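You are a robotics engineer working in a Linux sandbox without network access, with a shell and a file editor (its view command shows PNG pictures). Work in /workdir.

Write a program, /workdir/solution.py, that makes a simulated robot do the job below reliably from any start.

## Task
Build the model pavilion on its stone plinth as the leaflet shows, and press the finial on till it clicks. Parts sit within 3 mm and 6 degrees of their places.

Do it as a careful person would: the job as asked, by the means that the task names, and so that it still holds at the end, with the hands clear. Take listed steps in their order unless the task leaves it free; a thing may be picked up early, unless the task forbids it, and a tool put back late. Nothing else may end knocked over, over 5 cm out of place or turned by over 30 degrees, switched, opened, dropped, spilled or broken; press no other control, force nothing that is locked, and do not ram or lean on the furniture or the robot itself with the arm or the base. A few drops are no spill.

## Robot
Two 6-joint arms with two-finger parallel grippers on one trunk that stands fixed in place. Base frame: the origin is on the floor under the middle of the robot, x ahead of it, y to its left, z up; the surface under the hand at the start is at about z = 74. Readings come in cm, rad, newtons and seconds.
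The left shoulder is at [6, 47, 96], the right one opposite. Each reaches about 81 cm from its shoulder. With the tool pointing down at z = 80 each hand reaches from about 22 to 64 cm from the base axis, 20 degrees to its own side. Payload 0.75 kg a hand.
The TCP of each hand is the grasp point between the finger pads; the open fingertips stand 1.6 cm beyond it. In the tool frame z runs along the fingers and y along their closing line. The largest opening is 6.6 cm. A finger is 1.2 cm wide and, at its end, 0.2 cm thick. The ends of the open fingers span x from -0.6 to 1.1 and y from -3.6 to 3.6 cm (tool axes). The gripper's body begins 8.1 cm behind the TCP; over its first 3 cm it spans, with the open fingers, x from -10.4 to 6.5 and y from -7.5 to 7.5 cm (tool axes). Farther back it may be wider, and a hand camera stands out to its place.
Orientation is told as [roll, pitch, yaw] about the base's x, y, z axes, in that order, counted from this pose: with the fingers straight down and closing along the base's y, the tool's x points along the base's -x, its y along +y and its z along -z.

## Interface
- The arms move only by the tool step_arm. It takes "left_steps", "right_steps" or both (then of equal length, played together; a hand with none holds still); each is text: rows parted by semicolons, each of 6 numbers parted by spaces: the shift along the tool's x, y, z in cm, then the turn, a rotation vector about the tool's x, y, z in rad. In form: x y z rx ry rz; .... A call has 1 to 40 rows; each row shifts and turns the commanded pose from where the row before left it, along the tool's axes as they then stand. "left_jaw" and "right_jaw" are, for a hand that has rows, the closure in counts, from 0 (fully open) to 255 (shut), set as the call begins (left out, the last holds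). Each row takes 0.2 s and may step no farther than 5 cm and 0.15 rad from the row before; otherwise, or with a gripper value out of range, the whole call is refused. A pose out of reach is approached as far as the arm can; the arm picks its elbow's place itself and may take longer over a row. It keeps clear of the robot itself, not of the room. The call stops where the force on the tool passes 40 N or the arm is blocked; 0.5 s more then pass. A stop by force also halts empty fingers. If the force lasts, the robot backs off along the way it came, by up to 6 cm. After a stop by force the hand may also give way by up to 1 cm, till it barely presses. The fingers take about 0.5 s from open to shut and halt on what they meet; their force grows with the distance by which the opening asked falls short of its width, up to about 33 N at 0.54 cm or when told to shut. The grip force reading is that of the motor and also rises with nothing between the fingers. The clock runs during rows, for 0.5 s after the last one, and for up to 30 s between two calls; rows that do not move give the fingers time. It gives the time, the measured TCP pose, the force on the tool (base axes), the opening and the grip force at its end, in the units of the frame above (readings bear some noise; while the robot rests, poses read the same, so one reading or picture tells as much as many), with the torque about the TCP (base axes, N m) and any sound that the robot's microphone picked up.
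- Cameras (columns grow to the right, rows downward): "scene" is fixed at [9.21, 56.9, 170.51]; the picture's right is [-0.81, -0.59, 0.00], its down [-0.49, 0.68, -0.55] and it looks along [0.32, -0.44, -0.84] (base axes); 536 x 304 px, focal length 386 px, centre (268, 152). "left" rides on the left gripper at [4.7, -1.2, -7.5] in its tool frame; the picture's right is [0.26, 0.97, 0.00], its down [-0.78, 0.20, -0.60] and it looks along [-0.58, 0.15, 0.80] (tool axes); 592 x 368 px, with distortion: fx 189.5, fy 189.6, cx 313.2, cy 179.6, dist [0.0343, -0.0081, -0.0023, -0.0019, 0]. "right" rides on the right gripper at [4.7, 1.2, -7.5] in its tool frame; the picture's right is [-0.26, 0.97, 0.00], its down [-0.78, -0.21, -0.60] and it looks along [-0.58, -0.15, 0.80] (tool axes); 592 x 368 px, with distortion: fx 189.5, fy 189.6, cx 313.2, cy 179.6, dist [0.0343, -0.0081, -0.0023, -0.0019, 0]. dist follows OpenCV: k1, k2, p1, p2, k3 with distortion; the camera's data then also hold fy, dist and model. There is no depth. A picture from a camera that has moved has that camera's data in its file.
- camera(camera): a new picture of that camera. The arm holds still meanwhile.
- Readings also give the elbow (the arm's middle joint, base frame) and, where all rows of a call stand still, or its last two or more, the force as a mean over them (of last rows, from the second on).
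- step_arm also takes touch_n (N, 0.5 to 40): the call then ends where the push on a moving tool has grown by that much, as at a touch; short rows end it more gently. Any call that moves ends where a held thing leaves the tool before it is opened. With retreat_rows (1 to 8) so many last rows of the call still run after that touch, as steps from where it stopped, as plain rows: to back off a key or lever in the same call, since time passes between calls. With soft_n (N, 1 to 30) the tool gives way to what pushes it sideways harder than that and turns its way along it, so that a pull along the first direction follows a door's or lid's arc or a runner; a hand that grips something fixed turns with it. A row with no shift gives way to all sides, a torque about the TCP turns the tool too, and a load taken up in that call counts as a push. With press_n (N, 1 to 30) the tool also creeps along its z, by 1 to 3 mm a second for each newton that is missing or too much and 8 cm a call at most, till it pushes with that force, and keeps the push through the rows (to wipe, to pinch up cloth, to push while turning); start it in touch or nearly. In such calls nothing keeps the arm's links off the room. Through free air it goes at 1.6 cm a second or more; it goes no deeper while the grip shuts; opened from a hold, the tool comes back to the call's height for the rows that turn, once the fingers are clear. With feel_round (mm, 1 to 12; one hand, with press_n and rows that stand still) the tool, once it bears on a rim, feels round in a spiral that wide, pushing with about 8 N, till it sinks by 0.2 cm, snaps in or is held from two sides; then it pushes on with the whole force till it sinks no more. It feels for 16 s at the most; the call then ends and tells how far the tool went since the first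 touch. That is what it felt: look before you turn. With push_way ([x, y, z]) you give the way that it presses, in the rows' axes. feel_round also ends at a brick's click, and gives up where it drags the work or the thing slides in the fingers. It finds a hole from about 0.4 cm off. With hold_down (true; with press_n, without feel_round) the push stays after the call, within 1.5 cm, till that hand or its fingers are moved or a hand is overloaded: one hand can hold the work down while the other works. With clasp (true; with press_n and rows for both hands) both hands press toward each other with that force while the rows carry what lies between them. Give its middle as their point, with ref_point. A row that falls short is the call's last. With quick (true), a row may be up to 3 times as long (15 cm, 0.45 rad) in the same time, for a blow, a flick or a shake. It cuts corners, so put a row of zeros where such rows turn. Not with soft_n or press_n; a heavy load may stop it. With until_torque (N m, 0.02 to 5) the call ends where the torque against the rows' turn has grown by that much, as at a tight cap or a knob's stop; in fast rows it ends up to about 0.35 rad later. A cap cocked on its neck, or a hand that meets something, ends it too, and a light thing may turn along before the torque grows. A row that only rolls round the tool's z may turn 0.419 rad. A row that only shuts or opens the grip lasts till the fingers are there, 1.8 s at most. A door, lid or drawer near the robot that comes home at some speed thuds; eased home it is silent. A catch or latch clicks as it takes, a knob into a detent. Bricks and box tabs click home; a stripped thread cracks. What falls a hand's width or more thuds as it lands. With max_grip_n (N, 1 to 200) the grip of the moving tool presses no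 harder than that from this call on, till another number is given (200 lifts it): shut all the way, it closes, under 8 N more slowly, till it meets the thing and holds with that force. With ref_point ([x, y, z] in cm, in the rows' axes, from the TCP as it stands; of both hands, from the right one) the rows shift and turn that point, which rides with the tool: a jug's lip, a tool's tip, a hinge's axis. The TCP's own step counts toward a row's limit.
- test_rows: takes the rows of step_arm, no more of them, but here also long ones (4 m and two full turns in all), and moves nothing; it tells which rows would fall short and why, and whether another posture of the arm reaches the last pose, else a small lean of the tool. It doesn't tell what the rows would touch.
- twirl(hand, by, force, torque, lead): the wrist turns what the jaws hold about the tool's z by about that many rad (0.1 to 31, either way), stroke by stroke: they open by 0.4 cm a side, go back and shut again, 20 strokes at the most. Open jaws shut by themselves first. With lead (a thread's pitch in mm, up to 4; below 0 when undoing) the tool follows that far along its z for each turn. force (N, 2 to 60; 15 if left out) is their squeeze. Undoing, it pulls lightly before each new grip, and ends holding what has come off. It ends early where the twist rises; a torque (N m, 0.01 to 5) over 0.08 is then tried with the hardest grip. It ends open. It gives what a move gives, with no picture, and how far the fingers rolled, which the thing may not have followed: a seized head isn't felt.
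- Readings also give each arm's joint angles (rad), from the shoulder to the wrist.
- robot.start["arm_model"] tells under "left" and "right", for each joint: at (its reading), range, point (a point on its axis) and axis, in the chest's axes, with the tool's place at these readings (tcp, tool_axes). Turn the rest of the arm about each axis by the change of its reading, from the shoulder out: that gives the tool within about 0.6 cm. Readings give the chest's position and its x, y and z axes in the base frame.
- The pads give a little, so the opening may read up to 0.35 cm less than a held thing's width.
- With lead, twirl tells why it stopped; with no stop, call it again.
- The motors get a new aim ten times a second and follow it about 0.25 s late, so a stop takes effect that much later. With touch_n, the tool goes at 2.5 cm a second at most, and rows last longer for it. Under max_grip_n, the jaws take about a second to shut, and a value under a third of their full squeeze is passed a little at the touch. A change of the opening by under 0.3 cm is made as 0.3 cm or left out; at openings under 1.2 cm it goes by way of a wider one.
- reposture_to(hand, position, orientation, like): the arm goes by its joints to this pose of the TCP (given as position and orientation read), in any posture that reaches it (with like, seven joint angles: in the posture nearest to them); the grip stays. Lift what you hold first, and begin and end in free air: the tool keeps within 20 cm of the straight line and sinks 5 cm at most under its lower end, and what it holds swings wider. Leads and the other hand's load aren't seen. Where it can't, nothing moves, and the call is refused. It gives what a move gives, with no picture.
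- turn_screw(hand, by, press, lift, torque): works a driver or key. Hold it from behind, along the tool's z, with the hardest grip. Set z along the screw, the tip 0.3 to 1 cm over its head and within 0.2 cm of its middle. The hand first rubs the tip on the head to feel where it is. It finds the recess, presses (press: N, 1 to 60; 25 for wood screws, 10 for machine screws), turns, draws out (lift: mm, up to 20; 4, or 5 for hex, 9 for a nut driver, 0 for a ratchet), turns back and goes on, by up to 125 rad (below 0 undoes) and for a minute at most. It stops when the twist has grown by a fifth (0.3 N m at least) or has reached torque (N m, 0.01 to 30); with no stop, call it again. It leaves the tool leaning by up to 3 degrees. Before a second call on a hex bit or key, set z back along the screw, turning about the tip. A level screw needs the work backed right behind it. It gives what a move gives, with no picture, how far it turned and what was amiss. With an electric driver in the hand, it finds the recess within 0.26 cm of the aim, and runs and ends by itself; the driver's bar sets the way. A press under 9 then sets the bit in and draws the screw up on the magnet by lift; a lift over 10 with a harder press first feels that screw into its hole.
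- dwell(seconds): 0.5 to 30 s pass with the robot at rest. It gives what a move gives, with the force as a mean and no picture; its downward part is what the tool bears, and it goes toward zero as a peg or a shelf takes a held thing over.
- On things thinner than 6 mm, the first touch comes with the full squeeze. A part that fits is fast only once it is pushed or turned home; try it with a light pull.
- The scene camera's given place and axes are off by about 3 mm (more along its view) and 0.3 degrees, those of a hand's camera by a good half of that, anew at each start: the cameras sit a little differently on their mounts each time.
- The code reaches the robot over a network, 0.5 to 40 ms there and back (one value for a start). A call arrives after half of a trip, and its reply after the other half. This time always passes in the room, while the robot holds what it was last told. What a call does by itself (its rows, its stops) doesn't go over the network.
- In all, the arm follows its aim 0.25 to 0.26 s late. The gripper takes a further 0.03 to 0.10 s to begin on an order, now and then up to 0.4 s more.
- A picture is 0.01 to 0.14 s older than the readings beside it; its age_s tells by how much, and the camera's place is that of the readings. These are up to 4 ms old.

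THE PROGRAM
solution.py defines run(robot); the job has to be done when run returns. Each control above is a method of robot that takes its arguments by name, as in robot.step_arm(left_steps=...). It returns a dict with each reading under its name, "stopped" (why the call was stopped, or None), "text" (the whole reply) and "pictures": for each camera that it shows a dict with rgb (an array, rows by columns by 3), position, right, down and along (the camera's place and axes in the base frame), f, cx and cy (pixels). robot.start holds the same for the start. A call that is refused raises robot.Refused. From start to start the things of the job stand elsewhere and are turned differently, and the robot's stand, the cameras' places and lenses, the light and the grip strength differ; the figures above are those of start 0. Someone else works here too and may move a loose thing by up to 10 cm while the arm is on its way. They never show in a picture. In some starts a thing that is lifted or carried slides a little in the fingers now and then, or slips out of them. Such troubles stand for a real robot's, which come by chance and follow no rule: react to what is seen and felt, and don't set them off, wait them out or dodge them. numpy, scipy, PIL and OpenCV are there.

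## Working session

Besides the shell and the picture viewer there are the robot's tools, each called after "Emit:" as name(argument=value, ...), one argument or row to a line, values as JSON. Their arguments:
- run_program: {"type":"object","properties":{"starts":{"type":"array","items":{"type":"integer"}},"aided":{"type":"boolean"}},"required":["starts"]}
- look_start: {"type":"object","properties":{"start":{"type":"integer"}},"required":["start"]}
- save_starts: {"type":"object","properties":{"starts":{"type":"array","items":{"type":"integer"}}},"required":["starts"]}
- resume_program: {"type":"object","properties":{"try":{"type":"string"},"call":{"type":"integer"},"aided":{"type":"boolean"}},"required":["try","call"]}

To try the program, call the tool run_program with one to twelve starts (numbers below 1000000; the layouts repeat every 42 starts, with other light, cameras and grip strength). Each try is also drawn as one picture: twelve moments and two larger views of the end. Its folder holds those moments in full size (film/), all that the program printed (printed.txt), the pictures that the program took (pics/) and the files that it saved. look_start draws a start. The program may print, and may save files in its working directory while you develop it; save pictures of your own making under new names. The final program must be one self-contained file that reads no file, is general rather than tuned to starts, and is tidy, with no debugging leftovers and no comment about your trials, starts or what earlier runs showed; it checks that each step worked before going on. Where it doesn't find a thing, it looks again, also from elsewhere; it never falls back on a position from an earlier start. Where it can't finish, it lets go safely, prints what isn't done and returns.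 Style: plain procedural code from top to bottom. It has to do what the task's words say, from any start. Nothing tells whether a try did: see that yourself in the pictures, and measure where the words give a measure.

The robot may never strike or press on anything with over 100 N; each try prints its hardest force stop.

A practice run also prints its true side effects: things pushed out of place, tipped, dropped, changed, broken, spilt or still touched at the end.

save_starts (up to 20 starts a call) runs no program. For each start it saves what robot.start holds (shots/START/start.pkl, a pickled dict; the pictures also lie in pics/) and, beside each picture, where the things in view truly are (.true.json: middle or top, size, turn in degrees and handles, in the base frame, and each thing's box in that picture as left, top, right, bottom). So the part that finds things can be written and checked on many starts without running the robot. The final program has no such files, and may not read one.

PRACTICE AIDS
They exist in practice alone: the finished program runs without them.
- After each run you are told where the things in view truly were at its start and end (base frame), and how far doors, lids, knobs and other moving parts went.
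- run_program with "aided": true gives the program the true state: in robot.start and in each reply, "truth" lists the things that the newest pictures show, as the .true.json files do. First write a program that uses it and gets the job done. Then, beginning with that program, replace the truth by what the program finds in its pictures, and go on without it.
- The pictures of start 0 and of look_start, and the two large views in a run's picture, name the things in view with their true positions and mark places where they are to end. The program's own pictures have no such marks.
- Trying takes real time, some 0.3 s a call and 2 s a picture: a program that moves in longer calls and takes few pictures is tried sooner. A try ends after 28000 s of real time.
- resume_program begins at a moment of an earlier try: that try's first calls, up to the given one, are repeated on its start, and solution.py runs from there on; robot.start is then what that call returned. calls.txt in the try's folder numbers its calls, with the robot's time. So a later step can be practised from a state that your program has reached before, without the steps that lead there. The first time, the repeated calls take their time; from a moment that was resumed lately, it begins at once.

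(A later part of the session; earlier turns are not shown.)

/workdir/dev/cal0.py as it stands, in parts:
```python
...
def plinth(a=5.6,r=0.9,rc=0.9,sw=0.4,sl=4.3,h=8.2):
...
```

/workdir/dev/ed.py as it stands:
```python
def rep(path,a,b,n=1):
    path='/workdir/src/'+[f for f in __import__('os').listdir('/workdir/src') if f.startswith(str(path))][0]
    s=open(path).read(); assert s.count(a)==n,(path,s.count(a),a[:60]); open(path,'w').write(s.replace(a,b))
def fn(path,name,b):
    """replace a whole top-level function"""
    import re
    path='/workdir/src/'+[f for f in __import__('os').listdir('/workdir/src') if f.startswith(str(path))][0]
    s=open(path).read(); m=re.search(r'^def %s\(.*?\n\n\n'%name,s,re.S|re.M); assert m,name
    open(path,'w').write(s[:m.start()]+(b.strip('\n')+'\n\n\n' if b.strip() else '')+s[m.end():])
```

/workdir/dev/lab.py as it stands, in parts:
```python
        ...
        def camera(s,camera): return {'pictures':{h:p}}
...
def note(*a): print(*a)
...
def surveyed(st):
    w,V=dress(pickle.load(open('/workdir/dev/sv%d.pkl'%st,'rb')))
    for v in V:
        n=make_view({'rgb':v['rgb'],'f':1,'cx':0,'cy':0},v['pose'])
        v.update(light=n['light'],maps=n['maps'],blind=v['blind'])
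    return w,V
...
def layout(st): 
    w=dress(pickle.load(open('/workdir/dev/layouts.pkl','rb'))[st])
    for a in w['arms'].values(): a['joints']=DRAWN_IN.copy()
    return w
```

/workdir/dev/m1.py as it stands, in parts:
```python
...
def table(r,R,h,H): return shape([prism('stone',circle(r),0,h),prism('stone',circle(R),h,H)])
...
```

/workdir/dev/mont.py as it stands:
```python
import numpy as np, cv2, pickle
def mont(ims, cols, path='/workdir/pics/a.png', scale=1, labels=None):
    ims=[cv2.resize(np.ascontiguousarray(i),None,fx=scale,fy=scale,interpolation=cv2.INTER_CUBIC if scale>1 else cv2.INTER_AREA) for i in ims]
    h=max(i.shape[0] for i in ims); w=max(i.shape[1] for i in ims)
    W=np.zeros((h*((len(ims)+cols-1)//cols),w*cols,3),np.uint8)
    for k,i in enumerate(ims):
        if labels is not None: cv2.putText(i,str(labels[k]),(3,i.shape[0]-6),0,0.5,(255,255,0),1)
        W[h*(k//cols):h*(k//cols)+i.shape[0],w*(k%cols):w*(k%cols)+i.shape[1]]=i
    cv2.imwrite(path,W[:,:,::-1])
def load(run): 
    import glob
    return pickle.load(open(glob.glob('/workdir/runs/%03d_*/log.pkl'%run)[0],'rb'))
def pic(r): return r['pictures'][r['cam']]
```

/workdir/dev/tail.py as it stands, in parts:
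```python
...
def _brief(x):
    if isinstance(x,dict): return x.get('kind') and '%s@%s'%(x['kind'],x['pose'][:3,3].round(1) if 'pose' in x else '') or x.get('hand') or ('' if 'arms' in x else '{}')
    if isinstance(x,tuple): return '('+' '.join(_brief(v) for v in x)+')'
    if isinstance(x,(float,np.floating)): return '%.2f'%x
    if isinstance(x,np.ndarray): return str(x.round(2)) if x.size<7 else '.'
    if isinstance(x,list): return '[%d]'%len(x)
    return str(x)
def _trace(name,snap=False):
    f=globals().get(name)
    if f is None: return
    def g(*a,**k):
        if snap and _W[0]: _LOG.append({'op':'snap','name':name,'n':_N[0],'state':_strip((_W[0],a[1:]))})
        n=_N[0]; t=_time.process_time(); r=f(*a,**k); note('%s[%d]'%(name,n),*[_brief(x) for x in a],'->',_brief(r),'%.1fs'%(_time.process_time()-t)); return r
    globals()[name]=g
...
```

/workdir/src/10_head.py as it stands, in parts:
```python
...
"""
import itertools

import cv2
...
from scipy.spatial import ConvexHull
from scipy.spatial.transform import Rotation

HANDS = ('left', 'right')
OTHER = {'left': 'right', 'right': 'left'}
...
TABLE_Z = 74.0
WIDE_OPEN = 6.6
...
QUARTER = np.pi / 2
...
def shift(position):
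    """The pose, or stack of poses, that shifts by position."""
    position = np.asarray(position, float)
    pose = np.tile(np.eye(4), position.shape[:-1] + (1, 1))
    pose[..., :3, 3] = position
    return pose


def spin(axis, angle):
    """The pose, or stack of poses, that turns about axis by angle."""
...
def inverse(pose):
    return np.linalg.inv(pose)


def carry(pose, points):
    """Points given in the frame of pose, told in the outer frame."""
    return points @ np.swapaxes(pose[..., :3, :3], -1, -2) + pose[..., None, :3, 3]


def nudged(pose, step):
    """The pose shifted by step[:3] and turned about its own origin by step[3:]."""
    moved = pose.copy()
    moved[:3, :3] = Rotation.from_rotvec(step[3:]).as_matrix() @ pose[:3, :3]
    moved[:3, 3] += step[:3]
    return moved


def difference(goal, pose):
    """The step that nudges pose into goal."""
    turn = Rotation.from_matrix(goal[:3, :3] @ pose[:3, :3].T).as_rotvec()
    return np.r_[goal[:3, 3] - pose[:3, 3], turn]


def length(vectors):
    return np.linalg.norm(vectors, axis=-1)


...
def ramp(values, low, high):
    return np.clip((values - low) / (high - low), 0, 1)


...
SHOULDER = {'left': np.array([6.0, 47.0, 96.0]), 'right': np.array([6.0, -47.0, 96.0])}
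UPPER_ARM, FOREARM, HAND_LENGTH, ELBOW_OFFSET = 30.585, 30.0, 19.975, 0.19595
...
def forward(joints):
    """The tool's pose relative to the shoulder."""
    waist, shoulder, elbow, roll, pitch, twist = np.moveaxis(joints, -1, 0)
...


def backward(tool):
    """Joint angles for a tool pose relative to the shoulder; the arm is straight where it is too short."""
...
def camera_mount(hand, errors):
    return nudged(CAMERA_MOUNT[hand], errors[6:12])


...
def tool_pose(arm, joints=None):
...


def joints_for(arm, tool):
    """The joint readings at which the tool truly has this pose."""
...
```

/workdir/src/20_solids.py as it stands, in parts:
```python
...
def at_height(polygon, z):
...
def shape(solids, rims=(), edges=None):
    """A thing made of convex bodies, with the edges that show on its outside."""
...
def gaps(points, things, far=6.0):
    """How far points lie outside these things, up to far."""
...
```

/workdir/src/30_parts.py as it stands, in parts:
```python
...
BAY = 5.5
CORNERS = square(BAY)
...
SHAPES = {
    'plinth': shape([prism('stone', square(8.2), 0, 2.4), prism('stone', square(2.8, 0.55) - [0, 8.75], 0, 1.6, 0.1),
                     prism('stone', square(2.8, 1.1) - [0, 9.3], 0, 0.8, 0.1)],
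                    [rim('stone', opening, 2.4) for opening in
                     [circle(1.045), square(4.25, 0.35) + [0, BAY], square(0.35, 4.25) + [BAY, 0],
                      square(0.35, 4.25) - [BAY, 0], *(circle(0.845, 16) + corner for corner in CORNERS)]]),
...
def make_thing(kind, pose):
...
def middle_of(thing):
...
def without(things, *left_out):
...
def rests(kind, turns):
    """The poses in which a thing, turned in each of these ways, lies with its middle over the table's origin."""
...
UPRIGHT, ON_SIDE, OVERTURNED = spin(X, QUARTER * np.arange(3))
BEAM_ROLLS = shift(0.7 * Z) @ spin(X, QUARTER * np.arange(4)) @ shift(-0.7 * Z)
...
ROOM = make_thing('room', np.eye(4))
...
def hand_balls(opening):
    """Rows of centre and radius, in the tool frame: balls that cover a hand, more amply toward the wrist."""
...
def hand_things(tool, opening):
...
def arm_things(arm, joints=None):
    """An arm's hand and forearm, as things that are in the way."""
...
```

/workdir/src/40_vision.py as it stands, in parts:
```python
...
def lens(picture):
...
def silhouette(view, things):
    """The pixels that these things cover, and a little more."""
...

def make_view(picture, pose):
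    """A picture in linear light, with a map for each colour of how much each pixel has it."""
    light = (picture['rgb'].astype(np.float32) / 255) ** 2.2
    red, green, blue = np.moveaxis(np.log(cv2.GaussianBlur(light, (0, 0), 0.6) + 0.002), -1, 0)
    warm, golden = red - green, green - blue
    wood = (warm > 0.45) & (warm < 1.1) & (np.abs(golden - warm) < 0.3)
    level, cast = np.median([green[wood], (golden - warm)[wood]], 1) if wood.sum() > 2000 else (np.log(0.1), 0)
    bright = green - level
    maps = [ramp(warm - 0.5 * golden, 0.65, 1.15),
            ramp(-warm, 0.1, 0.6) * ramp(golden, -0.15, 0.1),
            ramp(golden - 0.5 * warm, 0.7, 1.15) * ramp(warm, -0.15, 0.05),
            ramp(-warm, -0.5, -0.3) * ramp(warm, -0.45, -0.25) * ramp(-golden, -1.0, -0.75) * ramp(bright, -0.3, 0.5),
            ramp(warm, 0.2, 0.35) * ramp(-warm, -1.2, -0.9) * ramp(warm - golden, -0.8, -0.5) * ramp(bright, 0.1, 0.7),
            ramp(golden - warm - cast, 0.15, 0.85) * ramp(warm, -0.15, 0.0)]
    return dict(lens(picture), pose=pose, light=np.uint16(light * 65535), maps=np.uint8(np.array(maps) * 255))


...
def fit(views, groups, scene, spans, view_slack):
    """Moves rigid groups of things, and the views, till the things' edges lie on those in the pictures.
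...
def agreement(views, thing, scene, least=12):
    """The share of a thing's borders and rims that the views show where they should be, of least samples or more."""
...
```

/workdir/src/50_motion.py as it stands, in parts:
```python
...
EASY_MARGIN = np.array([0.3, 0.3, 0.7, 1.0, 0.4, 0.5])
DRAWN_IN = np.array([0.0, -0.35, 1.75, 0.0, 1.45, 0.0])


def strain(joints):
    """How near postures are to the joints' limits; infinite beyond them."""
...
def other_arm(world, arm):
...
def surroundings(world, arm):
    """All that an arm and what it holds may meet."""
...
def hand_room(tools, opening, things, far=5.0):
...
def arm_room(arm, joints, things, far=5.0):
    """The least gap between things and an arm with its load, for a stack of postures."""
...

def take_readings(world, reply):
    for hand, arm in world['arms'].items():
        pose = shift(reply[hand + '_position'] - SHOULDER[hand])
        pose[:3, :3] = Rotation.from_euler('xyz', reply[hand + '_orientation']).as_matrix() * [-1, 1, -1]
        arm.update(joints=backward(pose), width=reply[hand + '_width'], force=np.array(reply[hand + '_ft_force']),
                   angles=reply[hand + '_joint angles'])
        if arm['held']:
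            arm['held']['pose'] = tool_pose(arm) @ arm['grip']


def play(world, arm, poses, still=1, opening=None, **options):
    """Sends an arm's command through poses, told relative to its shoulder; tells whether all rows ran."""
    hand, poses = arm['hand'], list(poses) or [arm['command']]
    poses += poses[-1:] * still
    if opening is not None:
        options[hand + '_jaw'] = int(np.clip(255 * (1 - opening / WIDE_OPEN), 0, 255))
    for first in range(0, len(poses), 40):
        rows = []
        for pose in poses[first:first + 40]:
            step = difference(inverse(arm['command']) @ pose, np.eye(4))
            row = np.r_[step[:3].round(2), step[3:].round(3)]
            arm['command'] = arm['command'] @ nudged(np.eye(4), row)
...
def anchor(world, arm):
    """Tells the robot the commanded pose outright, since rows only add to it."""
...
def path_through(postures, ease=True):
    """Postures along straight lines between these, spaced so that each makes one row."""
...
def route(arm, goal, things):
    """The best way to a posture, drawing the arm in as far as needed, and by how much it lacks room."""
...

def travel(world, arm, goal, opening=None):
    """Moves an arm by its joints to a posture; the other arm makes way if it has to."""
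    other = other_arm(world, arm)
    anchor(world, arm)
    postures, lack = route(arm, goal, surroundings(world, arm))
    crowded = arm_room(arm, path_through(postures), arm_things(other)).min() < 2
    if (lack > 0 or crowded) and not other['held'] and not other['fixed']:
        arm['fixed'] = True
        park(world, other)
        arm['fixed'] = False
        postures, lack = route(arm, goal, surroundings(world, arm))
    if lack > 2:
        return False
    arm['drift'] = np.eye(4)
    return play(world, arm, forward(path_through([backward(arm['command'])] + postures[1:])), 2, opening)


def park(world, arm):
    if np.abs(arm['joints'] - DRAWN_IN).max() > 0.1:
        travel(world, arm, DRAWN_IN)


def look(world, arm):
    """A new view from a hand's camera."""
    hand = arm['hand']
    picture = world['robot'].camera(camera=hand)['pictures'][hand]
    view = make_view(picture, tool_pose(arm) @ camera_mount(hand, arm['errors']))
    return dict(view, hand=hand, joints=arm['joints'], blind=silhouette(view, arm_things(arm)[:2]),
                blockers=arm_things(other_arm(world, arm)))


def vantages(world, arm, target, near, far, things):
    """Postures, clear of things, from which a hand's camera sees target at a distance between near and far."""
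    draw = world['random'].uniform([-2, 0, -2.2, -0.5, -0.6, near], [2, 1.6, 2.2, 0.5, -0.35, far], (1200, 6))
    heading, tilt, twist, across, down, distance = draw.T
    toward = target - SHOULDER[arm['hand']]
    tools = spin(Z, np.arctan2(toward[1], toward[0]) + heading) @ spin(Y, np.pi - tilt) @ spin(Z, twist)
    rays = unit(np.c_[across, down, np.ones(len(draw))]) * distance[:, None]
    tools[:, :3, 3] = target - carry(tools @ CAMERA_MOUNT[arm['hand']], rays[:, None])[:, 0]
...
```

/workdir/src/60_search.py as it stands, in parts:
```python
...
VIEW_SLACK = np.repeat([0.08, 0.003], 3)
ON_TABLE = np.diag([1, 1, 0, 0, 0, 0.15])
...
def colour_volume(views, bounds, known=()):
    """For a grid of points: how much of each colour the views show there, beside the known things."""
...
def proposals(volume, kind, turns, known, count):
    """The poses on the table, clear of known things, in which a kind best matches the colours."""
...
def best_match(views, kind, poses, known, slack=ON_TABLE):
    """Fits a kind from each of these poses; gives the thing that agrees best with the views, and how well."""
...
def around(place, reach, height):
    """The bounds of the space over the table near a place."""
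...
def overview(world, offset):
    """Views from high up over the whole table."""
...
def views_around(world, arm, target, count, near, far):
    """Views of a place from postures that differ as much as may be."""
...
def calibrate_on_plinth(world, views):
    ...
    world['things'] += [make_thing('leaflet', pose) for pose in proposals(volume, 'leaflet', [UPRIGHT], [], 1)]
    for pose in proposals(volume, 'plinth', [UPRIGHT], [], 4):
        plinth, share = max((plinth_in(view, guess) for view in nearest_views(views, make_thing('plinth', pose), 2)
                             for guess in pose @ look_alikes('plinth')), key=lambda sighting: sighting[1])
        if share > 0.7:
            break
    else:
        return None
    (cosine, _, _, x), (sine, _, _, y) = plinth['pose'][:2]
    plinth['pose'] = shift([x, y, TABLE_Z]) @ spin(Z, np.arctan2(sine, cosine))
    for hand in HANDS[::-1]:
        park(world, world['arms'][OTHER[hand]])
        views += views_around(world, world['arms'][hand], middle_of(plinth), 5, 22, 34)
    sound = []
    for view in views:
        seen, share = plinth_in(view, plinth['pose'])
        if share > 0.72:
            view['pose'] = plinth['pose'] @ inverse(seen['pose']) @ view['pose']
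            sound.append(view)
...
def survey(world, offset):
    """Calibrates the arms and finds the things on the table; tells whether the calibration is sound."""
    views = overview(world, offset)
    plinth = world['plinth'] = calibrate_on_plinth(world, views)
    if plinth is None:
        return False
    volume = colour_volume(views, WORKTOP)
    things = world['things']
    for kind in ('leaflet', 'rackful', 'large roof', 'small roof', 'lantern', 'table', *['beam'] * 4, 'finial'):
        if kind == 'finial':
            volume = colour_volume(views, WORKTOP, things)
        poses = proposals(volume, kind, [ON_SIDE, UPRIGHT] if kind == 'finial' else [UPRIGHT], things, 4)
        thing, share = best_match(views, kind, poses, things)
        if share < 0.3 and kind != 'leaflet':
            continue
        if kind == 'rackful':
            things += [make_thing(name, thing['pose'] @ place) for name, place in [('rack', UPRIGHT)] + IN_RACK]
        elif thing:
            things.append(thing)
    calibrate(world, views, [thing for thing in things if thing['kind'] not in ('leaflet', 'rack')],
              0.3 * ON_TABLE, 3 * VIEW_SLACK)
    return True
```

```bash
cd /workdir/dev; cat > t.py <<'E'
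from ed import *
rep(10,"from scipy.spatial.transform","from scipy.spatial.distance import cdist\nfrom scipy.spatial.transform")
rep(10,"import itertools\n","import functools\nimport itertools\n")
rep(10,"def length(vectors):",'''def yaw_of(pose):
    return np.arctan2(pose[1, 0], pose[0, 0])


def length(vectors):''')
rep(60,"""    (cosine, _, _, x), (sine, _, _, y) = plinth['pose'][:2]
    plinth['pose'] = shift([x, y, TABLE_Z]) @ spin(Z, np.arctan2(sine, cosine))
""","""    plinth['pose'] = shift([*plinth['pose'][:2, 3], TABLE_Z]) @ spin(Z, yaw_of(plinth['pose']))
""")
rep(50,"DRAWN_IN = np.array([0.0, -0.35, 1.75, 0.0, 1.45, 0.0])\n","""DRAWN_IN = np.array([0.0, -0.35, 1.75, 0.0, 1.45, 0.0])
FRICTION_LAG = np.array([0.004, 0.011, 0.007, 0.003, 0.003, 0.006])
""")
fn(50,'take_readings','''
def take_readings(world, reply):
    """Notes where the arms are, and whether they still hold their parts."""
    for hand, arm in world['arms'].items():
        pose = shift(reply[hand + '_position'] - SHOULDER[hand])
        pose[:3, :3] = Rotation.from_euler('xyz', reply[hand + '_orientation']).as_matrix() * [-1, 1, -1]
        arm.update(joints=backward(pose), width=reply[hand + '_width'], angles=reply[hand + '_joint angles'])
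        if arm['held'] and arm['width'] < 0.15:
            lose(world, arm['held'])
        if arm['held']:
            arm['held']['pose'] = tool_pose(arm) @ arm['grip']


def lose(world, part):
    """Notes that a part is not where it was thought to be."""
    world['things'] = without(world['things'], part)
    world['lost'] = without(world['lost'], part) + [part]
    for arm in world['arms'].values():
        if arm['held'] is part:
            arm['held'] = None
''')
fn(50,'play','''
def play(world, arm, poses, still=0, opening=None):
    """Sends an arm's command through poses, told relative to its shoulder; tells whether all rows ran."""
    hand, poses = arm['hand'], list(poses) or [arm['command']]
    poses += poses[-1:] * still
    jaw = {} if opening is None else {hand + '_jaw': int(np.clip(255 * (1 - opening / WIDE_OPEN), 0, 255))}
    for first in range(0, len(poses), 40):
        rows, before = [], arm['joints']
        for pose in poses[first:first + 40]:
            step = difference(inverse(arm['command']) @ pose, np.eye(4))
            step /= max(1, length(step[:3]) / 4.9, length(step[3:]) / 0.148)
            row = np.r_[step[:3].round(2), step[3:].round(3)]
            arm['command'] = arm['command'] @ nudged(np.eye(4), row)
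            rows.append(' '.join(f'{value:.3f}' for value in row))
        reply = world['robot'].step_arm(**{hand + '_steps': '; '.join(rows)}, **jaw)
        take_readings(world, reply)
        world['clicked'] |= 'click' in reply['text']
        if reply['stopped'] or 'approached as far as' in reply['text']:
            arm['command'], arm['sag'] = forward(arm['joints']), usual_sag(arm['joints'])
            return False
        lead, moved = backward(arm['command']) - arm['joints'], arm['joints'] - before
        arm['sag'] = np.where(np.abs(moved) > 0.003, lead - np.sign(moved) * FRICTION_LAG,
                              np.clip(arm['sag'], lead - FRICTION_LAG, lead + FRICTION_LAG))
    return True


def usual_sag(joints):
    """How far the command has to lead the joints to bear the arm's weight."""
    return np.array([0, -0.009 * (np.sin(joints[1] + ELBOW_OFFSET) + np.sin(joints[1] + joints[2])), -0.005, 0, 0, 0])
''')
fn(50,'travel','''
def travel(world, arm, goal, opening=None):
    """Moves an arm by its joints to a posture; the other arm makes way if it has to."""
    other = other_arm(world, arm)
    postures, lack = route(arm, goal, surroundings(world, arm))
    crowded = arm_room(arm, path_through(postures), arm_things(other)).min() < 2
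    if (lack > 0 or crowded) and not other['held'] and not other['fixed']:
        arm['fixed'] = True
        park(world, other)
        arm['fixed'] = False
        postures, lack = route(arm, goal, surroundings(world, arm))
    if lack > 2:
        return False
    anchor(world, arm)
    arm['drift'] = np.eye(4)
    lag = np.clip((goal - path_through(postures)[-3]) / 0.01, -1, 1) * FRICTION_LAG
    commands = [backward(arm['command'])] + [joints + usual_sag(joints) + lag for joints in postures[1:]]
    arrived = play(world, arm, forward(path_through(commands)), 2, opening)
    if arrived:
        arm['sag'] = commands[-1] - arm['joints'] - lag
    return arrived


def glide(world, arm, goal, tolerance=0.5, opening=None):
    """Moves a tool along a straight line to a pose, and corrects it; tells whether it got there."""
    for _ in range(6):
        here = tool_pose(arm)
        step = difference(goal, here)
        count = int(max(length(step[:3]) / 0.6, length(step[3:]) / 0.05)) + 1
        path = joints_for(arm, np.array([nudged(here, step * (k + 1) / count) for k in range(count)]))
        lead = arm['sag'] + np.clip((path[-1] - arm['joints']) / 0.002, -1, 1) * FRICTION_LAG
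        if not play(world, arm, forward(path + lead), 1, opening):
            return False
        miss = length(difference(goal, tool_pose(arm)) * [1, 1, 1, 5, 5, 5])
        if miss < tolerance or length((forward(arm['joints'] + arm['sag']) - forward(arm['joints']))[:3, 3]) > 3.5:
            break
    return miss < tolerance + 0.2
''')
fn(50,'look','''
def view_from(world, arm, joints):
    """What is known of a hand camera's view before its picture is taken."""
    view = dict(arm['lens'], pose=tool_pose(arm, joints) @ camera_mount(arm['hand'], arm['errors']))
    return dict(view, hand=arm['hand'], joints=joints, blind=silhouette(view, arm_things(arm, joints)[:2]),
                blockers=arm_things(other_arm(world, arm)))


def look(world, arm):
    picture = world['robot'].camera(camera=arm['hand'])['pictures'][arm['hand']]
    return view_from(world, arm, arm['joints']) | colours_in(picture)
''')
rep(40,"def make_view(picture, pose):","def colours_in(picture):")
rep(40,"return dict(lens(picture), pose=pose, light=np.uint16(light * 65535), maps=np.uint8(np.array(maps) * 255))","return {'light': np.uint16(light * 65535), 'maps': np.uint8(np.array(maps) * 255)}")
E
python3 t.py; sed -i "s/n=make_view({'rgb':v\['rgb'\],'f':1,'cx':0,'cy':0},v\['pose'\])/n=colours_in(v)/" lab.py
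cat > ../src/70_grasps.py <<'E'
# ---------------------------------------------------------------- choosing grasps

PAD = np.array([0.33, 0, 0.9])
BACKED_OFF = shift(-6 * Z)
PINCHES = {  # the width between the fingers, how many turns about z leave the part as it was, and where to pinch
    'table': (3.8, 24, shift([3.45 * Z])),
    'railing': (0.6, 2, shift([[x, 0, 3.6] for x in (-3.3, 0, 3.3)])),
    'column': (1.6, 24, shift(np.outer([2, 5.5, 7.5, 9.3], Z))),
    'beam': (1.6, 2, np.array([roll @ shift([x, 0, 1]) for roll in BEAM_ROLLS for x in (-7, -3.7, 0, 3.7, 7)])),
    'large roof': (5.1, 4, shift([4.95 * Z])),
    'lantern': (4.2, 4, shift([3 * Z])),
    'small roof': (2.35, 4, spin(Z, np.radians(np.arange(0, 90, 15))) @ shift(4.15 * Z)),
    'finial': (2.3, 24, shift([0.85 * Z])),
}
HANDOVER_COST, STOP_COST = 1.5, 2.0


def symmetries(kind):
    count = PINCHES[kind][1]
    return spin(Z, np.arange(count) * 2 * np.pi / count)


def opening_for(kind):
    return min(PINCHES[kind][0] + 1.6, WIDE_OPEN)


@functools.cache
def grasps_of(kind):
    """Tool poses, in a part's frame, in which only the finger pads meet the part."""
    tilts = spin(Y, np.pi - np.radians(np.arange(-105, 106, 15 if kind in ('beam', 'column') else 7.5)))
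    grasps = (PINCHES[kind][2][:, None] @ tilts @ shift(-PAD)).reshape(-1, 4, 4)
    return grasps[hand_room(grasps, PINCHES[kind][0] + 0.3, [make_thing(kind, UPRIGHT)]) > 0.1]


def hold_costs(arm, kind, tools, things):
    """How awkward it is for an arm to come to these tool poses and to leave them; infinite where it cannot."""
    costs = strain(joints_for(arm, tools))
    room = np.where(np.isfinite(costs), 1.0, 0.0)
    empty = dict(arm, width=opening_for(kind), held=None)
    for stage in tools, tools @ BACKED_OFF, tools @ shift(-3 * Z), shift(3 * Z) @ tools:
        able = room > 0
        joints = joints_for(arm, stage[able])
        room[able] = np.minimum(room[able], arm_room(empty, joints, things, 1) * np.isfinite(strain(joints)))
    return np.where(room > 0, costs + 0.4 * (1 - room) + 0.3 * np.maximum(tools[..., 2, 0], 0), np.inf)


def wobble(grasps):
    """How readily a part turns in these grasps when it is pushed from below."""
    pads = carry(grasps, PAD[None])[..., 0, :]
    return (length(pads[..., :2]) / 3.2) ** 2 + 0.05 * pads[..., 2]


def place_costs(arm, kind, goal, grasps, things):
    """The cost of putting a part at its goal, for each of its symmetries and each grasp."""
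    return 3 * hold_costs(arm, kind, goal @ symmetries(kind)[:, None] @ grasps, things) + wobble(grasps)


def meeting_costs(kind, grasp):
    """For each symmetry and grasp of a part: how near a second hand comes to the one that holds it."""
    balls = hand_balls(opening_for(kind))
    balls = balls[(np.arange(len(balls)) % 6 // 2 != 1) | (balls[:, 2] < -6)]
    theirs = carry(symmetries(kind)[:, None] @ grasps_of(kind), balls[:, :3])
    apart = (cdist(theirs.reshape(-1, 3), carry(grasp, balls[:, :3])) - balls[:, 3]).min(1)
    room = (apart.reshape(theirs.shape[:-1]) - balls[:, 3]).min(-1)
    return np.where(room > 0.6, HANDOVER_COST + 0.5 * ramp(-room, -2.5, -0.6), np.inf)


@functools.cache
def handover_costs(kind):
    return np.array([meeting_costs(kind, grasp).min(0) for grasp in grasps_of(kind)])


def stops_for(kind, goal, things):
    """Poses on free parts of the table in which a part can be put down to be gripped anew."""
    spots = np.array([[x, y, TABLE_Z + 1] for x in range(22, 62, 2) for y in range(-50, 51, 2)], float)
    reach = length(SHAPES[kind]['points'][:, :2]).max()
    room = np.minimum(gaps(spots, without(things, ROOM), 25), gaps(spots + 8 * Z, [ROOM], 25) + reach / 2) - reach
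    cramped = 100 * (room < 1) + 3 * np.maximum(5 - room, 0)
    chosen = [spots[(length(spots[:, :2] - wish) + cramped).argmin()] for wish in ([33, 0], [46, 28], [46, -28])]
    count = PINCHES[kind][1]
    turns = spin(Z, np.arange(0, 2 * np.pi / count - 0.01, np.pi / 6)) @ rests(kind, [shift(-goal[:3, 3]) @ goal])[0]
    return (shift(np.array(chosen) * [1, 1, 0])[:, None] @ turns).reshape(-1, 4, 4)


def plan_for(world, parts, goal):
    """The cheapest way to get one of these parts to its goal.

    'onward' tells for each hand and grasp what the rest of the way costs, and 'stops' with 'stop costs'
    the same for poses on the table. Handovers and stops are only weighed where they may pay.
    """
    kind, arms = parts[0]['kind'], world['arms']
    grasps = grasps_of(kind)
    variants = symmetries(kind)[:, None] @ grasps
    things = [ROOM] + without(world['things'], *parts[:len(parts) == 1])
    onward = {hand: place_costs(arms[hand], kind, goal, grasps, things).min(0) for hand in HANDS}
    picks = [(part, hand, hold_costs(arms[hand], kind, part['pose'] @ variants, [ROOM] + without(world['things'], part)))
             for part in parts for hand in HANDS]
    plan = {'onward': onward, 'stops': np.zeros((0, 4, 4)), 'stop costs': np.zeros(0)}
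    for bound in HANDOVER_COST + min(costs.min() for costs in onward.values()) + 0.3, 2 * STOP_COST, np.inf:
        part, hand, costs = min(((part, hand, costs + onward[hand]) for part, hand, costs in picks),
                                key=lambda pick: pick[2].min())
        plan.update(part=part, arm=arms[hand], grasp=variants.reshape(-1, 4, 4)[costs.argmin()], cost=costs.min())
        if plan['cost'] <= bound:
            return plan
        if bound == 2 * STOP_COST and kind not in ('railing', 'column'):
            plan['stops'] = stops_for(kind, goal, things)
            holds = {hand: hold_costs(arms[hand], kind, plan['stops'][:, None, None] @ variants, things).min(1)
                     for hand in HANDS}
            for _ in range(2):
                plan['stop costs'] = STOP_COST + np.min([holds[hand] + onward[hand] for hand in HANDS], (0, 2))
                for hand in HANDS:
                    onward[hand] = np.minimum(onward[hand], (holds[hand] + plan['stop costs'][:, None]).min(0))
        for hand in HANDS * 2 if kind in ('railing', 'column', 'beam') else ():
            onward[hand] = np.minimum(onward[hand], (handover_costs(kind) + onward[OTHER[hand]]).min(1))


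def slanting_pick(world, parts):
    """A grasp at an angle, in which the closing fingers turn a part that no hand reaches squarely."""
    best = {'cost': np.inf}
    for part, arm, slant in itertools.product(parts, world['arms'].values(), (-1, -0.75, -0.5, -0.25, 0.25, 0.5, 0.75, 1)):
        kind, things = part['kind'], without(world['things'], part)
        grasps = (symmetries(kind)[:, None] @ grasps_of(kind)).reshape(-1, 4, 4)
        grasps = grasps[np.abs((part['pose'] @ grasps)[:, 2, 1]) < 0.15]
        pads = carry(part['pose'] @ grasps, PAD[None])[:, 0]
        poses = shift(pads) @ spin(Z, slant) @ shift(-pads) @ part['pose']
        costs = (2 * hold_costs(arm, kind, poses @ grasps, [ROOM] + things) + 2 * slant ** 2 + 0.2 * wobble(grasps)
                 + 10 * (gaps(carry(poses, part['shape']['probes']), things, 1) < 0.5).mean(1))
        if costs.min(initial=np.inf) < best['cost']:
            k = costs.argmin()
            best = {'cost': costs[k], 'part': part, 'arm': arm, 'grasp': inverse(part['pose']) @ poses[k] @ grasps[k],
                    'squared': grasps[k]}
    return best


E
cat > ../src/75_handling.py <<'E'
# ---------------------------------------------------------------- handling

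IN_HAND = np.diag([0.25, 0.25, 0.25, 0.06, 0.06, 0.06])
SEATED = np.diag([0.06, 0.06, 0.02, 0.004, 0.004, 0.012])
NEAR_SPANS = (14, 10, 7, 4, 3, 2, 2)


def measure(world, arms, groups, view_slack, spans=NEAR_SPANS):
    """Fits things to new views, and the arms' poses with them; tells how well each group agrees."""
    views = [look(world, arm) for arm in arms]
    before = [view['pose'] for view in views]
    fit(views, groups, world['things'], spans, view_slack)
    for arm, view, pose in zip(arms, views, before):
        arm['drift'] = view['pose'] @ inverse(pose) @ arm['drift']
        if arm['held']:
            arm['grip'] = inverse(tool_pose(arm)) @ arm['held']['pose']
    return [agreement(views, things[0], world['things']) for things, _ in groups]


def close_on(world, arm, part, grasp, opening):
    """Comes up to a part and grips it; backs off if the fingers are blocked or close on nothing."""
    there = (glide(world, arm, part['pose'] @ grasp @ shift(-2.5 * Z), 0.3, opening)
             and glide(world, arm, part['pose'] @ grasp, 0.17))
    if there:
        play(world, arm, [], 5, 0)
        if arm['width'] > 0.5 * PINCHES[part['kind']][0] - 0.1:
            arm['held'], arm['grip'] = part, inverse(tool_pose(arm)) @ part['pose']
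            arm['grip'][1, 3] = inverse(grasp)[1, 3]
            return True
    let_go(world, arm, opening)
    return False


def let_go(world, arm, opening):
    arm['held'] = None
    tool = tool_pose(arm)
    play(world, arm, [], 3, opening)
    glide(world, arm, shift(0.2 * Z) @ tool @ shift(-2 * Z), 1)
    glide(world, arm, shift(0.3 * Z) @ tool @ BACKED_OFF, 1)


def pick_up(world, plan):
    """Looks at a part from close by, grips it and lifts it."""
    arm, part, grasp = plan['arm'], plan['part'], plan['grasp']
    expected = part['pose']
    if not travel(world, arm, joints_for(arm, expected @ grasp @ BACKED_OFF), WIDE_OPEN):
        return False
    if measure(world, [arm], [([part], 0.5 * ON_TABLE)], VIEW_SLACK)[0] < 0.35:
        lose(world, part)
        return False
    if length(difference(part['pose'] @ grasp, expected @ grasp) * [1, 1, 1, 8, 8, 8]) > 2:
        return False
    if not close_on(world, arm, part, grasp, opening_for(part['kind']) + 2.5 * ('squared' in plan)):
        return False
    if 'squared' in plan:
        arm['grip'] = inverse(plan['squared'])
    tool = tool_pose(arm)
    return glide(world, arm, shift(0.6 * Z) @ tool, 1) and glide(world, arm, shift(3 * Z) @ tool, 1)


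def hand_over(world, giver, costs):
    """Passes a part to the other hand in the air; costs are those of the grasps that hand may take."""
    taker, part = other_arm(world, giver), giver['held']
    kind, things = part['kind'], [ROOM] + without(world['things'], part)
    order = costs.ravel().argsort()[:12]
    grasps = (symmetries(kind)[:, None] @ grasps_of(kind)).reshape(-1, 4, 4)[order]
    poses = shift(world['random'].uniform([24, -8, 92], [40, 8, 102], (8000, 3)))
    poses[:, :3, :3] = Rotation.random(len(poses), world['random']).as_matrix()
    ease = hold_costs(giver, kind, poses @ inverse(giver['grip']), things)
    poses, ease = poses[ease < 1], ease[ease < 1]
    totals = (ease[:, None] + hold_costs(taker, kind, poses[:, None] @ grasps, things) + costs.ravel()[order]
              + ramp(-arm_room(giver, joints_for(giver, poses @ inverse(giver['grip'])), things), -5, -2)[:, None])
    where, which = np.unravel_index(totals.argmin(), totals.shape)
    if np.isinf(totals.min()) or not travel(world, giver, joints_for(giver, poses[where] @ inverse(giver['grip']))):
        return False
    if not travel(world, taker, joints_for(taker, part['pose'] @ grasps[which] @ BACKED_OFF), WIDE_OPEN):
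        return False
    if measure(world, [giver, taker], [([part], IN_HAND)], [0 * VIEW_SLACK, 2 * VIEW_SLACK])[0] < 0.35:
        return False
    if not giver['held'] or not close_on(world, taker, part, grasps[which], opening_for(kind)):
        return False
    let_go(world, giver, opening_for(kind))
    return True


def put_down(world, arm, pose):
    """Sets a held part on the table."""
    part, tool = arm['held'], pose @ inverse(arm['grip'])
    if not travel(world, arm, joints_for(arm, shift(3 * Z) @ tool)):
        return False
    for height in 0.7, -0.1:
        glide(world, arm, shift(height * Z) @ tool, 0.3)
    if arm['held']:
        let_go(world, arm, max(opening_for(part['kind']), arm['width'] + 1.5))
        part['pose'] = pose
    return True


E
cat > ../src/80_steps.py <<'E'
# ---------------------------------------------------------------- building

SEATS = {  # what a part sits on, how deep it goes in, how far its fit reaches out, and the leeway to the sides
    'table': ('plinth', 1.0, 0, 0.025),
    'railing': ('plinth', 0.8, 4.2, 0.035),
    'column': ('plinth', 1.2, 0, 0.025),
    'beam': ('column', 1.3, 5.5, 0.06),
    'large roof': ('beam', 0.8, 4.6, 0.04),
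    'lantern': ('large roof', 0.8, 2.1, 0.03),
    'small roof': ('lantern', 0.8, 1.7, 0.03),
    'finial': ('small roof', 0.9, 0, 0.04),
}
PLACES = [
    ('table', shift([1.4 * Z])),
    ('railing', spin(Z, QUARTER * np.array([0, 1, 3])) @ shift([0, BAY, 1.6])),
    ('column', shift(at_height(CORNERS, 1.2))),
    ('beam', shift([[0, y, 11.4] for y in (-BAY, BAY)])),
    ('beam', shift([[x, 0, 12.8] for x in (-BAY, BAY)]) @ spin(Z, QUARTER) @ OVERTURNED),
    ('large roof', shift([12.0 * Z])),
    ('lantern', shift([16.4 * Z])),
    ('small roof', shift([19.4 * Z])),
    ('finial', shift([23.9 * Z])),
]


def supports_of(world, kind, place):
    return [thing for thing in world['things'] if thing['kind'] == SEATS[kind][0] and 'place' in thing
            and length(thing['place'][:2, 3] - place[:2, 3]) < 9]


def goal_of(world, kind, place):
    """Where a part belongs, going by where the tops of its supports have been seen."""
    base = world['plinth']['pose']
    meant, seen = [], []
    for thing in supports_of(world, kind, place):
        points = thing['shape']['points']
        top = points[points[:, 2] > points[:, 2].max() - 0.01]
        meant += list(carry(base @ thing['place'], top))
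        seen += list(carry(thing['pose'], top))
    meant_middle, seen_middle = np.mean(meant, 0), np.mean(seen, 0)
    turn = np.angle(np.vdot((meant - meant_middle) @ [1, 1j, 0], (seen - seen_middle) @ [1, 1j, 0]))
    return shift(seen_middle) @ spin(Z, turn) @ shift(-meant_middle) @ base @ place


def offset_from(goal, part):
    """The step from a part to its goal; a round part may be turned any way."""
    if SEATS[part['kind']][2] == 0:
        goal = goal @ spin(Z, yaw_of(inverse(goal) @ part['pose']))
    return difference(goal, part['pose'])


def site_groups(world, part, place):
    supports = without(supports_of(world, part['kind'], place), world['plinth'])
    return [([part], IN_HAND), ([world['plinth']], 0 * SEATED)] + [([thing], SEATED) for thing in supports]


def watch(world, holder, place):
    """Brings the free hand's camera to where it best shows a held part over its place."""
    watcher, part = other_arm(world, holder), holder['held']
    groups = site_groups(world, part, place)
    tool = goal_of(world, part['kind'], place) @ inverse(holder['grip'])
    things = surroundings(world, watcher) + arm_things(holder, joints_for(holder, tool))
    things += hand_things(tool @ BACKED_OFF, WIDE_OPEN)
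    own = view_from(world, holder, holder['joints'])
    postures = np.vstack([vantages(world, watcher, part['pose'][:3, 3], near, 1.4 * near, things)[:14]
                          for near in (11, 15, 21, 29)])[:36]

    def doubt(joints):
        information = fit([dict(own), view_from(world, watcher, joints)], groups, world['things'], (0,), 4 * VIEW_SLACK)
        rows = np.zeros((6, len(information)))
        rows[:, :6 * len(groups)] = np.hstack([IN_HAND] + [-slack / max(len(groups) - 2, 1) for _, slack in groups[1:]])
        rows *= np.array([[1, 1, 0.5, 1, 1, SEATS[part['kind']][2]]]).T
        return np.trace(rows @ np.linalg.solve(information + np.eye(len(information)), rows.T))

    return any(travel(world, watcher, joints, WIDE_OPEN) for joints in sorted(postures, key=doubt)[:4])


def lower(world, arm, goal, floor):
    """Lowers a held part in small steps, only while it is in line with its goal, till it is floor over it or blocked."""
    part = arm['held']
    _, depth, lever, leeway = SEATS[part['kind']]
    lowest, pushed, waited = np.inf, 0, 0
    for _ in range(90):
        miss = offset_from(goal, part)
        height, aside, askew = -miss[2], length(miss[:2]), abs(miss[5]) * lever
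        if height < lowest - 0.06:
            lowest, pushed = height, 0
        inside = height < depth - 0.2
        allowed = leeway + 0.003 * waited + (0.1 if inside else 0.2 * max(height - depth - 0.15, 0))
        aligned = aside + askew < allowed
        note('  lower', miss * [10, 10, 10, 1000, 1000, 1000], pushed)
        if pushed > 0.7 or (aligned and height < floor):
            break
        step = np.zeros(6)
        step[:2] = miss[:2] * (0 if inside and aside < 0.06 else 0.5 if aligned else 1)
        step[2] = -aligned * (0.2 if inside else np.clip(0.5 * (height - depth), 0.12, 0.3))
        if askew > 0.6 * allowed or length(miss[3:5]) > 0.02:
            step[3:] = 0.8 * miss[3:]
            step[:3] += np.cross(step[3:], tool_pose(arm)[:3, 3] - part['pose'][:3, 3])
        pushed, waited = pushed - step[2], 0 if aligned else waited + 1
        if not play(world, arm, [nudged(arm['command'], step)]) or not arm['held']:
            break
    play(world, arm, [shift(0.7 * pushed * Z) @ arm['command']])
    return height


def seat(world, arm, place):
    """Puts a held part into its place, lets go and checks how it sits."""
    part, watcher = arm['held'], other_arm(world, arm)
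    kind, depth = part['kind'], SEATS[part['kind']][1]

    def over(height):
        return shift(height * Z) @ goal_of(world, kind, place) @ inverse(arm['grip'])

    def sighted(spans):
        return measure(world, [arm, watcher], site_groups(world, part, place), 4 * VIEW_SLACK, spans)[0] > 0.35

    if not (travel(world, arm, joints_for(arm, over(depth + 2.5))) and glide(world, arm, over(depth + 1.6))
            and arm['held'] and watch(world, arm, place)):
        return False
    for _ in range(5):
        if not arm['held'] or not sighted(NEAR_SPANS):
            return False
        glide(world, arm, over(depth + 0.9), 0.3)
        lower(world, arm, goal_of(world, kind, place), depth + 0.45)
        sighted(NEAR_SPANS[3:])
        height = lower(world, arm, goal_of(world, kind, place), -1)
        sighted(NEAR_SPANS[2:])
        if height < depth - 0.35:
            break
        glide(world, arm, over(depth + 1.6))
    else:
        return False
    let_go(world, arm, opening_for(kind))
    if sighted(NEAR_SPANS[2:]):
        miss = offset_from(goal_of(world, kind, place), part)
        note('  seated', kind, miss * [10, 10, 10, 1000, 1000, 1000])
        if length(miss[:2]) < 0.25 and -miss[2] < depth - 0.3 and length(miss[3:]) < 0.08:
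            part['place'] = place
    return 'place' in part


def move_on(world, arm, place, plan):
    """Takes a held part one stage nearer its place: into it, to the other hand, or to a stop on the table."""
    part, grasp = arm['held'], inverse(arm['grip'])
    kind, things = part['kind'], [ROOM] + without(world['things'], part)
    placing = place_costs(arm, kind, goal_of(world, kind, place), grasp[None], things)[:, 0]
    passing = meeting_costs(kind, grasp) + plan['onward'][OTHER[arm['hand']]]
    stopping = hold_costs(arm, kind, plan['stops'][:, None] @ symmetries(kind) @ grasp, things) + plan['stop costs'][:, None]
    note('  move_on', placing.min(), passing.min(), stopping.min(initial=np.inf))
    if 'squared' in plan or stopping.min(initial=np.inf) < min(placing.min(), passing.min()):
        stop, turn = np.unravel_index(stopping.argmin(), stopping.shape)
        return put_down(world, arm, plan['stops'][stop] @ symmetries(kind)[turn])
    if passing.min() < placing.min():
        return hand_over(world, arm, passing)
    return np.isfinite(placing.min()) and seat(world, arm, place @ symmetries(kind)[placing.argmin()])


def seek(world, part):
    """Looks for a lost part, first near where it was last and then all over the table."""
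    kind, last = part['kind'], np.r_[middle_of(part)[:2], TABLE_Z]
    nearer = min(world['arms'].values(), key=lambda arm: length(last - SHOULDER[arm['hand']]))
    views = []
    for reach in 14, 200:
        views += views_around(world, nearer, last, 4, 20, 30) if reach < 20 else overview(world, 0.1)
        volume = colour_volume(views, around(last, reach, 8), world['things'])
        poses = proposals(volume, kind, [UPRIGHT, ON_SIDE], world['things'], 4)
        thing, share = best_match(views, kind, poses, world['things'])
        if share > 0.45:
            world['things'].append(thing)
            return True
    return False


def fill(world, kind, place):
    """Gets a part of this kind into a place on the plinth."""
    for _ in range(8):
        while world['lost']:
            seek(world, world['lost'].pop())
        holders = [arm for arm in world['arms'].values() if arm['held']]
        if holders:
            part = holders[0]['held']
            if not move_on(world, holders[0], place, plan):
                raise RuntimeError
            if 'place' in part:
                return True
            continue
        parts = [thing for thing in world['things'] if thing['kind'] == kind and 'place' not in thing]
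        parts = [part for part in parts if part['pose'][2, 2] * place[2, 2] > 0.5] or parts
        if not parts:
            return False
        plan = plan_for(world, parts, goal_of(world, kind, place))
        if np.isinf(plan['cost']) and len(plan['stops']):
            plan.update(slanting_pick(world, parts))
        if np.isinf(plan['cost']):
            return False
        pick_up(world, plan)
    return False


E
cat > ../src/90_run.py <<'E'
# ---------------------------------------------------------------- the job

def make_world(robot):
    arms = {hand: {'hand': hand, 'errors': np.zeros(18), 'drift': np.eye(4), 'sag': np.zeros(6), 'held': None,
                   'grip': None, 'fixed': False, 'lens': lens(robot.start['pictures'][hand])} for hand in HANDS}
    world = {'robot': robot, 'arms': arms, 'things': [], 'lost': [], 'clicked': False, 'random': np.random.default_rng(0)}
    take_readings(world, robot.start)
    for arm in arms.values():
        arm['command'] = forward(arm['joints'])
    return world


def open_places(world):
    """The places still to be filled, in the leaflet's order and the far ones of each step first."""
    base = world['plinth']['pose']
    shoulder = min(SHOULDER.values(), key=lambda point: length(point - base[:3, 3]))
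    return [(kind, place) for kind, places in PLACES
            for place in sorted(places, key=lambda place: -length((base @ place)[:3, 3] - shoulder))
            if not any(thing['kind'] == kind and 'place' in thing and length((thing['place'] - place)[:3, 3]) < 1
                       for thing in world['things'])]


def build(world):
    while open_places(world):
        if not fill(world, *open_places(world)[0]):
            break
    print('left:', len(open_places(world)))


def run(robot):
    world = make_world(robot)
    if survey(world, 0):
        world['plinth']['place'] = UPRIGHT
        build(world)


E
cat > x1.py <<'E'
for _n in 'survey travel glide measure close_on let_go watch lower seek plan_for slanting_pick lose'.split(): _trace(_n)
for _n in 'fill pick_up hand_over put_down seat'.split(): _trace(_n,True)
E
python3 - <<'E'
s=open('/workdir/dev/tail.py').read()
s=s.replace("    if isinstance(x,list): return '[%d]'%len(x)","    if isinstance(x,list): return str(np.round(x,2)) if x and isinstance(x[0],float) else '[%d]'%len(x)")
s=s.replace("    if isinstance(x,dict): return","    if isinstance(x,dict) and 'cost' in x: return 'plan(%.2f %s %s)'%(x['cost'],_brief(x.get('arm')),_brief(x.get('part')))\n    if isinstance(x,dict): return")
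s=s.replace("note('%s[%d]'%(name,n),*[_brief(x) for x in a]","note('%s[%d]'%(name,n),*[b for b in map(_brief,a) if len(b)>1 and name!='measure']")
open('/workdir/dev/tail.py','w').write(s)
E
cat > feas.py <<'E'
exec(open('/workdir/dev/lab.py').read())
for st in map(int,sys.argv[1:]):
    w=layout(st); w['plinth']['place']=UPRIGHT; o=[]; t=time.time()
    while open_places(w):
        kind,place=open_places(w)[0]; goal=goal_of(w,kind,place)
        parts=[x for x in w['things'] if x['kind']==kind and 'place' not in x]; parts=[p for p in parts if p['pose'][2,2]*place[2,2]>.5] or parts
        p=plan_for(w,parts,goal); s=''
        if np.isinf(p['cost']) and len(p['stops']): p.update(slanting_pick(w,parts)); s='s'
        o.append('%s%s%.1f'%(s,p['arm']['hand'][0],p['cost'])); p['part'].update(pose=goal,place=place)
    print('%2d'%st,' '.join('%5s'%x for x in o),'%.0fs'%(time.time()-t))
E
python3 feas.py $(seq 20 39) > a.txt & python3 feas.py $(seq 0 19); wait; cat a.txt
```

```text
 0  l0.8  l1.2  l0.2  l0.6  l0.3  l0.4  l0.3  l0.4  l0.4  l0.6  l0.7  l0.8  r0.2  r0.4  r0.2  r0.5 6s
 1  l0.2  l0.5  l0.2  l2.1  l0.4  l1.5  l0.3  l0.8  l0.5  r3.6  l0.4 sl2.0  r0.2  r0.2  r0.2  r1.3 9s
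 2  r0.3  l0.2  l5.7  l2.0  l0.4  l0.3  l2.4  l0.7  l3.3  l2.7  l0.4 sl2.2  r0.3  r0.3  r0.2  r0.7 8s
 3  l0.2  l2.2  l0.4  l0.4  l0.9  l0.4  l0.5  l0.5  l2.1  l0.4  l0.4  l0.4  r0.3  r0.3  r0.8  r0.6 5s
 4  l0.2  l2.1  l0.5  l0.8  l1.0  l0.4  l0.4  l0.3  l0.4  l0.4  l2.2  l1.4  r0.3  r0.2  r0.4  r0.5 5s
 5  l0.7  l0.2  l0.2  l0.9  l0.4  l0.3  l0.7  l0.8  l0.4  l0.4  l0.3  l0.4  r0.3  r0.2  r0.4  r0.5 4s
 6  l0.2  l0.4  l0.3  l0.8  l0.4  l0.4  l0.4  l0.6  l0.6  l0.7  l0.3  l0.3  r0.3  r0.6  r0.2  r0.5 6s
 7  r0.2  r0.6  l1.9  l2.2  l0.6  r1.2  l0.3  l2.2  l1.8 sl4.0  l1.9  l2.2  r0.2  r0.4  r0.2  r0.5 6s
 8  l0.2  l0.2  l0.2  l2.0  l0.3  l0.3  l0.5  l0.4  l0.4  r0.5  l0.4  l0.5  r0.2  r0.2  r0.2  r0.5 6s
 9  l0.6  linf  r0.7  l0.2  r1.1  l0.5  l0.4  l0.3  l5.8  l1.1  l1.9  l0.6  r0.4  r2.1  r0.5  r0.7 5s
10  r1.7  l4.7  l2.0  l2.0  l2.6  l2.4  l0.5  l2.1  r2.9 sl3.6  l1.9  l1.9  r0.2  r0.2  r0.2  r0.6 5s
11  l2.2  r1.9  r0.2  l2.4  r0.4  r0.5  r0.8  r1.1  l2.0  l1.9  l1.9  l2.3  r0.2  r0.3  r0.2  r0.5 5s
12  l0.2  l1.8  l1.3  l1.2  l0.9  l0.4  l0.4  l0.4  l1.1  l0.4  l0.6  l0.4  r0.3  l0.4  r0.7  r0.5 5s
13  l0.8  l2.2  l4.5  l1.9  l3.0  l0.6  l0.5  l0.3  r3.2  l1.1  l1.9 sl1.4  r1.0  l0.3  r0.6  r0.5 5s
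14  l0.3  l0.3  l0.3  l1.2  l0.6  l0.4  l1.9  l0.4  l2.0  l1.2  l0.4  l0.5  r0.2  r0.8  r0.4  r0.6 6s
15  r0.3  r0.2  r0.7  l2.0  l0.4  r0.9  l0.4  l1.2  r0.4  l2.1  l0.8  l0.6  r0.2  r0.3  r0.4  r2.0 6s
16  r0.6  l4.8  l2.3  l1.7  l1.1  l2.2  l0.4  l2.2  l1.8  l1.9  l4.5  l0.6  r0.2  r0.3  r0.4  r0.5 5s
17  l1.6  l2.4  l2.7  l2.0  l0.5  l2.4  l0.3  l2.1  l1.9  l2.2  l1.7  l2.6  r0.2  r0.2  r0.2  r0.5 5s
18  l0.2  l2.1  l0.6  l1.3  l1.2  l0.3  l0.4  l0.4  l2.7 sl2.0  l1.2  l1.2 sr0.2  l0.2  r1.8  r1.3 6s
19  l2.5  r5.2  r1.1  r1.0  r1.2  r0.5  r0.8  r1.2  l1.9  l1.8  l9.3  l3.0  r0.2  r0.2  r0.3  r1.4 5s
20  l1.1  l0.4  l0.3  l2.1  l0.6  l0.4  l2.4  l0.9  l1.8  l1.6  l0.7 sl2.7  r0.3  r0.2  r0.2  r0.5 11s
21  l2.7  l4.5  r0.5  l2.1  l0.9  r0.8  l0.5  l2.5  l2.2  l1.9 l10.5  l1.9  r0.2  r0.2  r0.3  r0.5 6s
22  r0.2  l2.6  l1.9  l2.0  l1.3  l0.3  l2.5  l0.5  l0.7  l1.1  l2.4  l1.2  r0.2  r0.2  r0.3  r0.5 5s
23  r0.2  l1.5  l2.0  l2.0  l0.4  r2.0  l0.4  l2.1  l2.0  l2.0  l0.8 sl2.1  r0.2  r0.3  r0.3  r0.5 6s
24  l0.3  l0.7  l2.5  l1.7  l0.3  l1.9  l0.3  l1.1  l0.7  l2.0  l1.0 sl2.4  r0.2 sl2.2  r0.2  r1.0 6s
25  l0.2  l0.2  l0.9  l2.0  l0.4  l0.3  l1.0  l0.4  l1.1 sr5.5  l0.4 sl2.4  r0.2  r0.2  r0.2  r0.9 6s
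26  r0.7  l0.7  l6.3  l2.1  l1.1  l0.4  l2.5  l0.8  l0.5 sl4.2  l8.3 sl2.2  r1.4  r0.4  r0.5 sr1.6 7s
27  l0.2  l0.8  r1.1  l2.0  l0.3  l0.7  l0.4  l1.0  l0.4  l0.5  l1.2 sl2.2  r0.2  r0.2  r0.2  r0.5 6s
28  l0.2  l2.3  l0.6  l0.2  l0.4  l0.4  l0.3  l0.4  l0.4  l0.4  l2.1  l0.4  r0.3  r0.3  r0.2  r0.6 5s
29  l0.3  l1.8  l0.3  l2.0  l0.4  l1.8  l0.3  l0.6  l1.5 sl1.7  l0.4  l1.9  r0.2  r0.9  r0.5  r0.5 6s
30  l0.2  l0.2  l0.9  l2.0  l0.4  l0.3  l1.0  l0.4  l0.7  l2.1  l0.4  l1.6  r0.2  r0.2  r0.6  r0.9 5s
31  l0.9  l3.0  l1.2  l3.2  l3.6  l2.0  l0.4  l0.4  l1.4  l1.1  l2.9 sl1.7  r0.6  r0.5  r0.4  r0.5 5s
32  l0.3  l0.2  l0.2  l2.0  l0.3  l0.4  l1.6  l0.5  l0.8  l1.7  l0.4  l2.8  r0.2  r0.6  r0.2  r0.5 6s
33  l0.2  l0.3  l0.7  l2.6  l0.4  l1.2  l0.3  l0.8  l1.0  r1.6  l0.8  l1.9  r0.2  r0.2  r0.2  r0.5 5s
34  r0.5  l0.9  l0.4  l2.2  l0.5  l0.4  l2.5  l0.9  l1.8  l1.3  l1.2  l2.2  r0.2  r0.2  r0.3  r0.5 5s
35  l1.3  l2.9  r0.8  l2.1  l0.5  r1.3  l0.3  l2.1  l2.6  l1.6  l1.9  l1.8  r0.2  r0.2  r0.4  r0.5 4s
36  r0.2  r0.2  r0.2  r0.8  r0.4  l0.4  r0.4  r0.5  l1.9  l1.8  l1.9  l0.9  r0.2  r0.2  r0.6  r0.6 5s
37  l0.2  l0.2  l0.2  l2.0  l0.4  l0.3  l0.5  l0.5  l0.4  l0.4  l0.3  l0.4  r0.2 sl0.8  r0.6  r0.5 6s
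38  l0.4  l0.3  l0.4  l2.1  l0.4  l0.4  l2.5  l0.7  l1.3  l0.5  l0.4  l2.2  r0.2  l2.2  r0.4  r0.5 5s
39  l0.9  l0.2  l1.0  l2.0  l0.4  l0.3  l2.0  l0.6  l1.3  l1.0  l0.4  l1.8  r0.2  r0.5  r0.6  r0.5 5s
```

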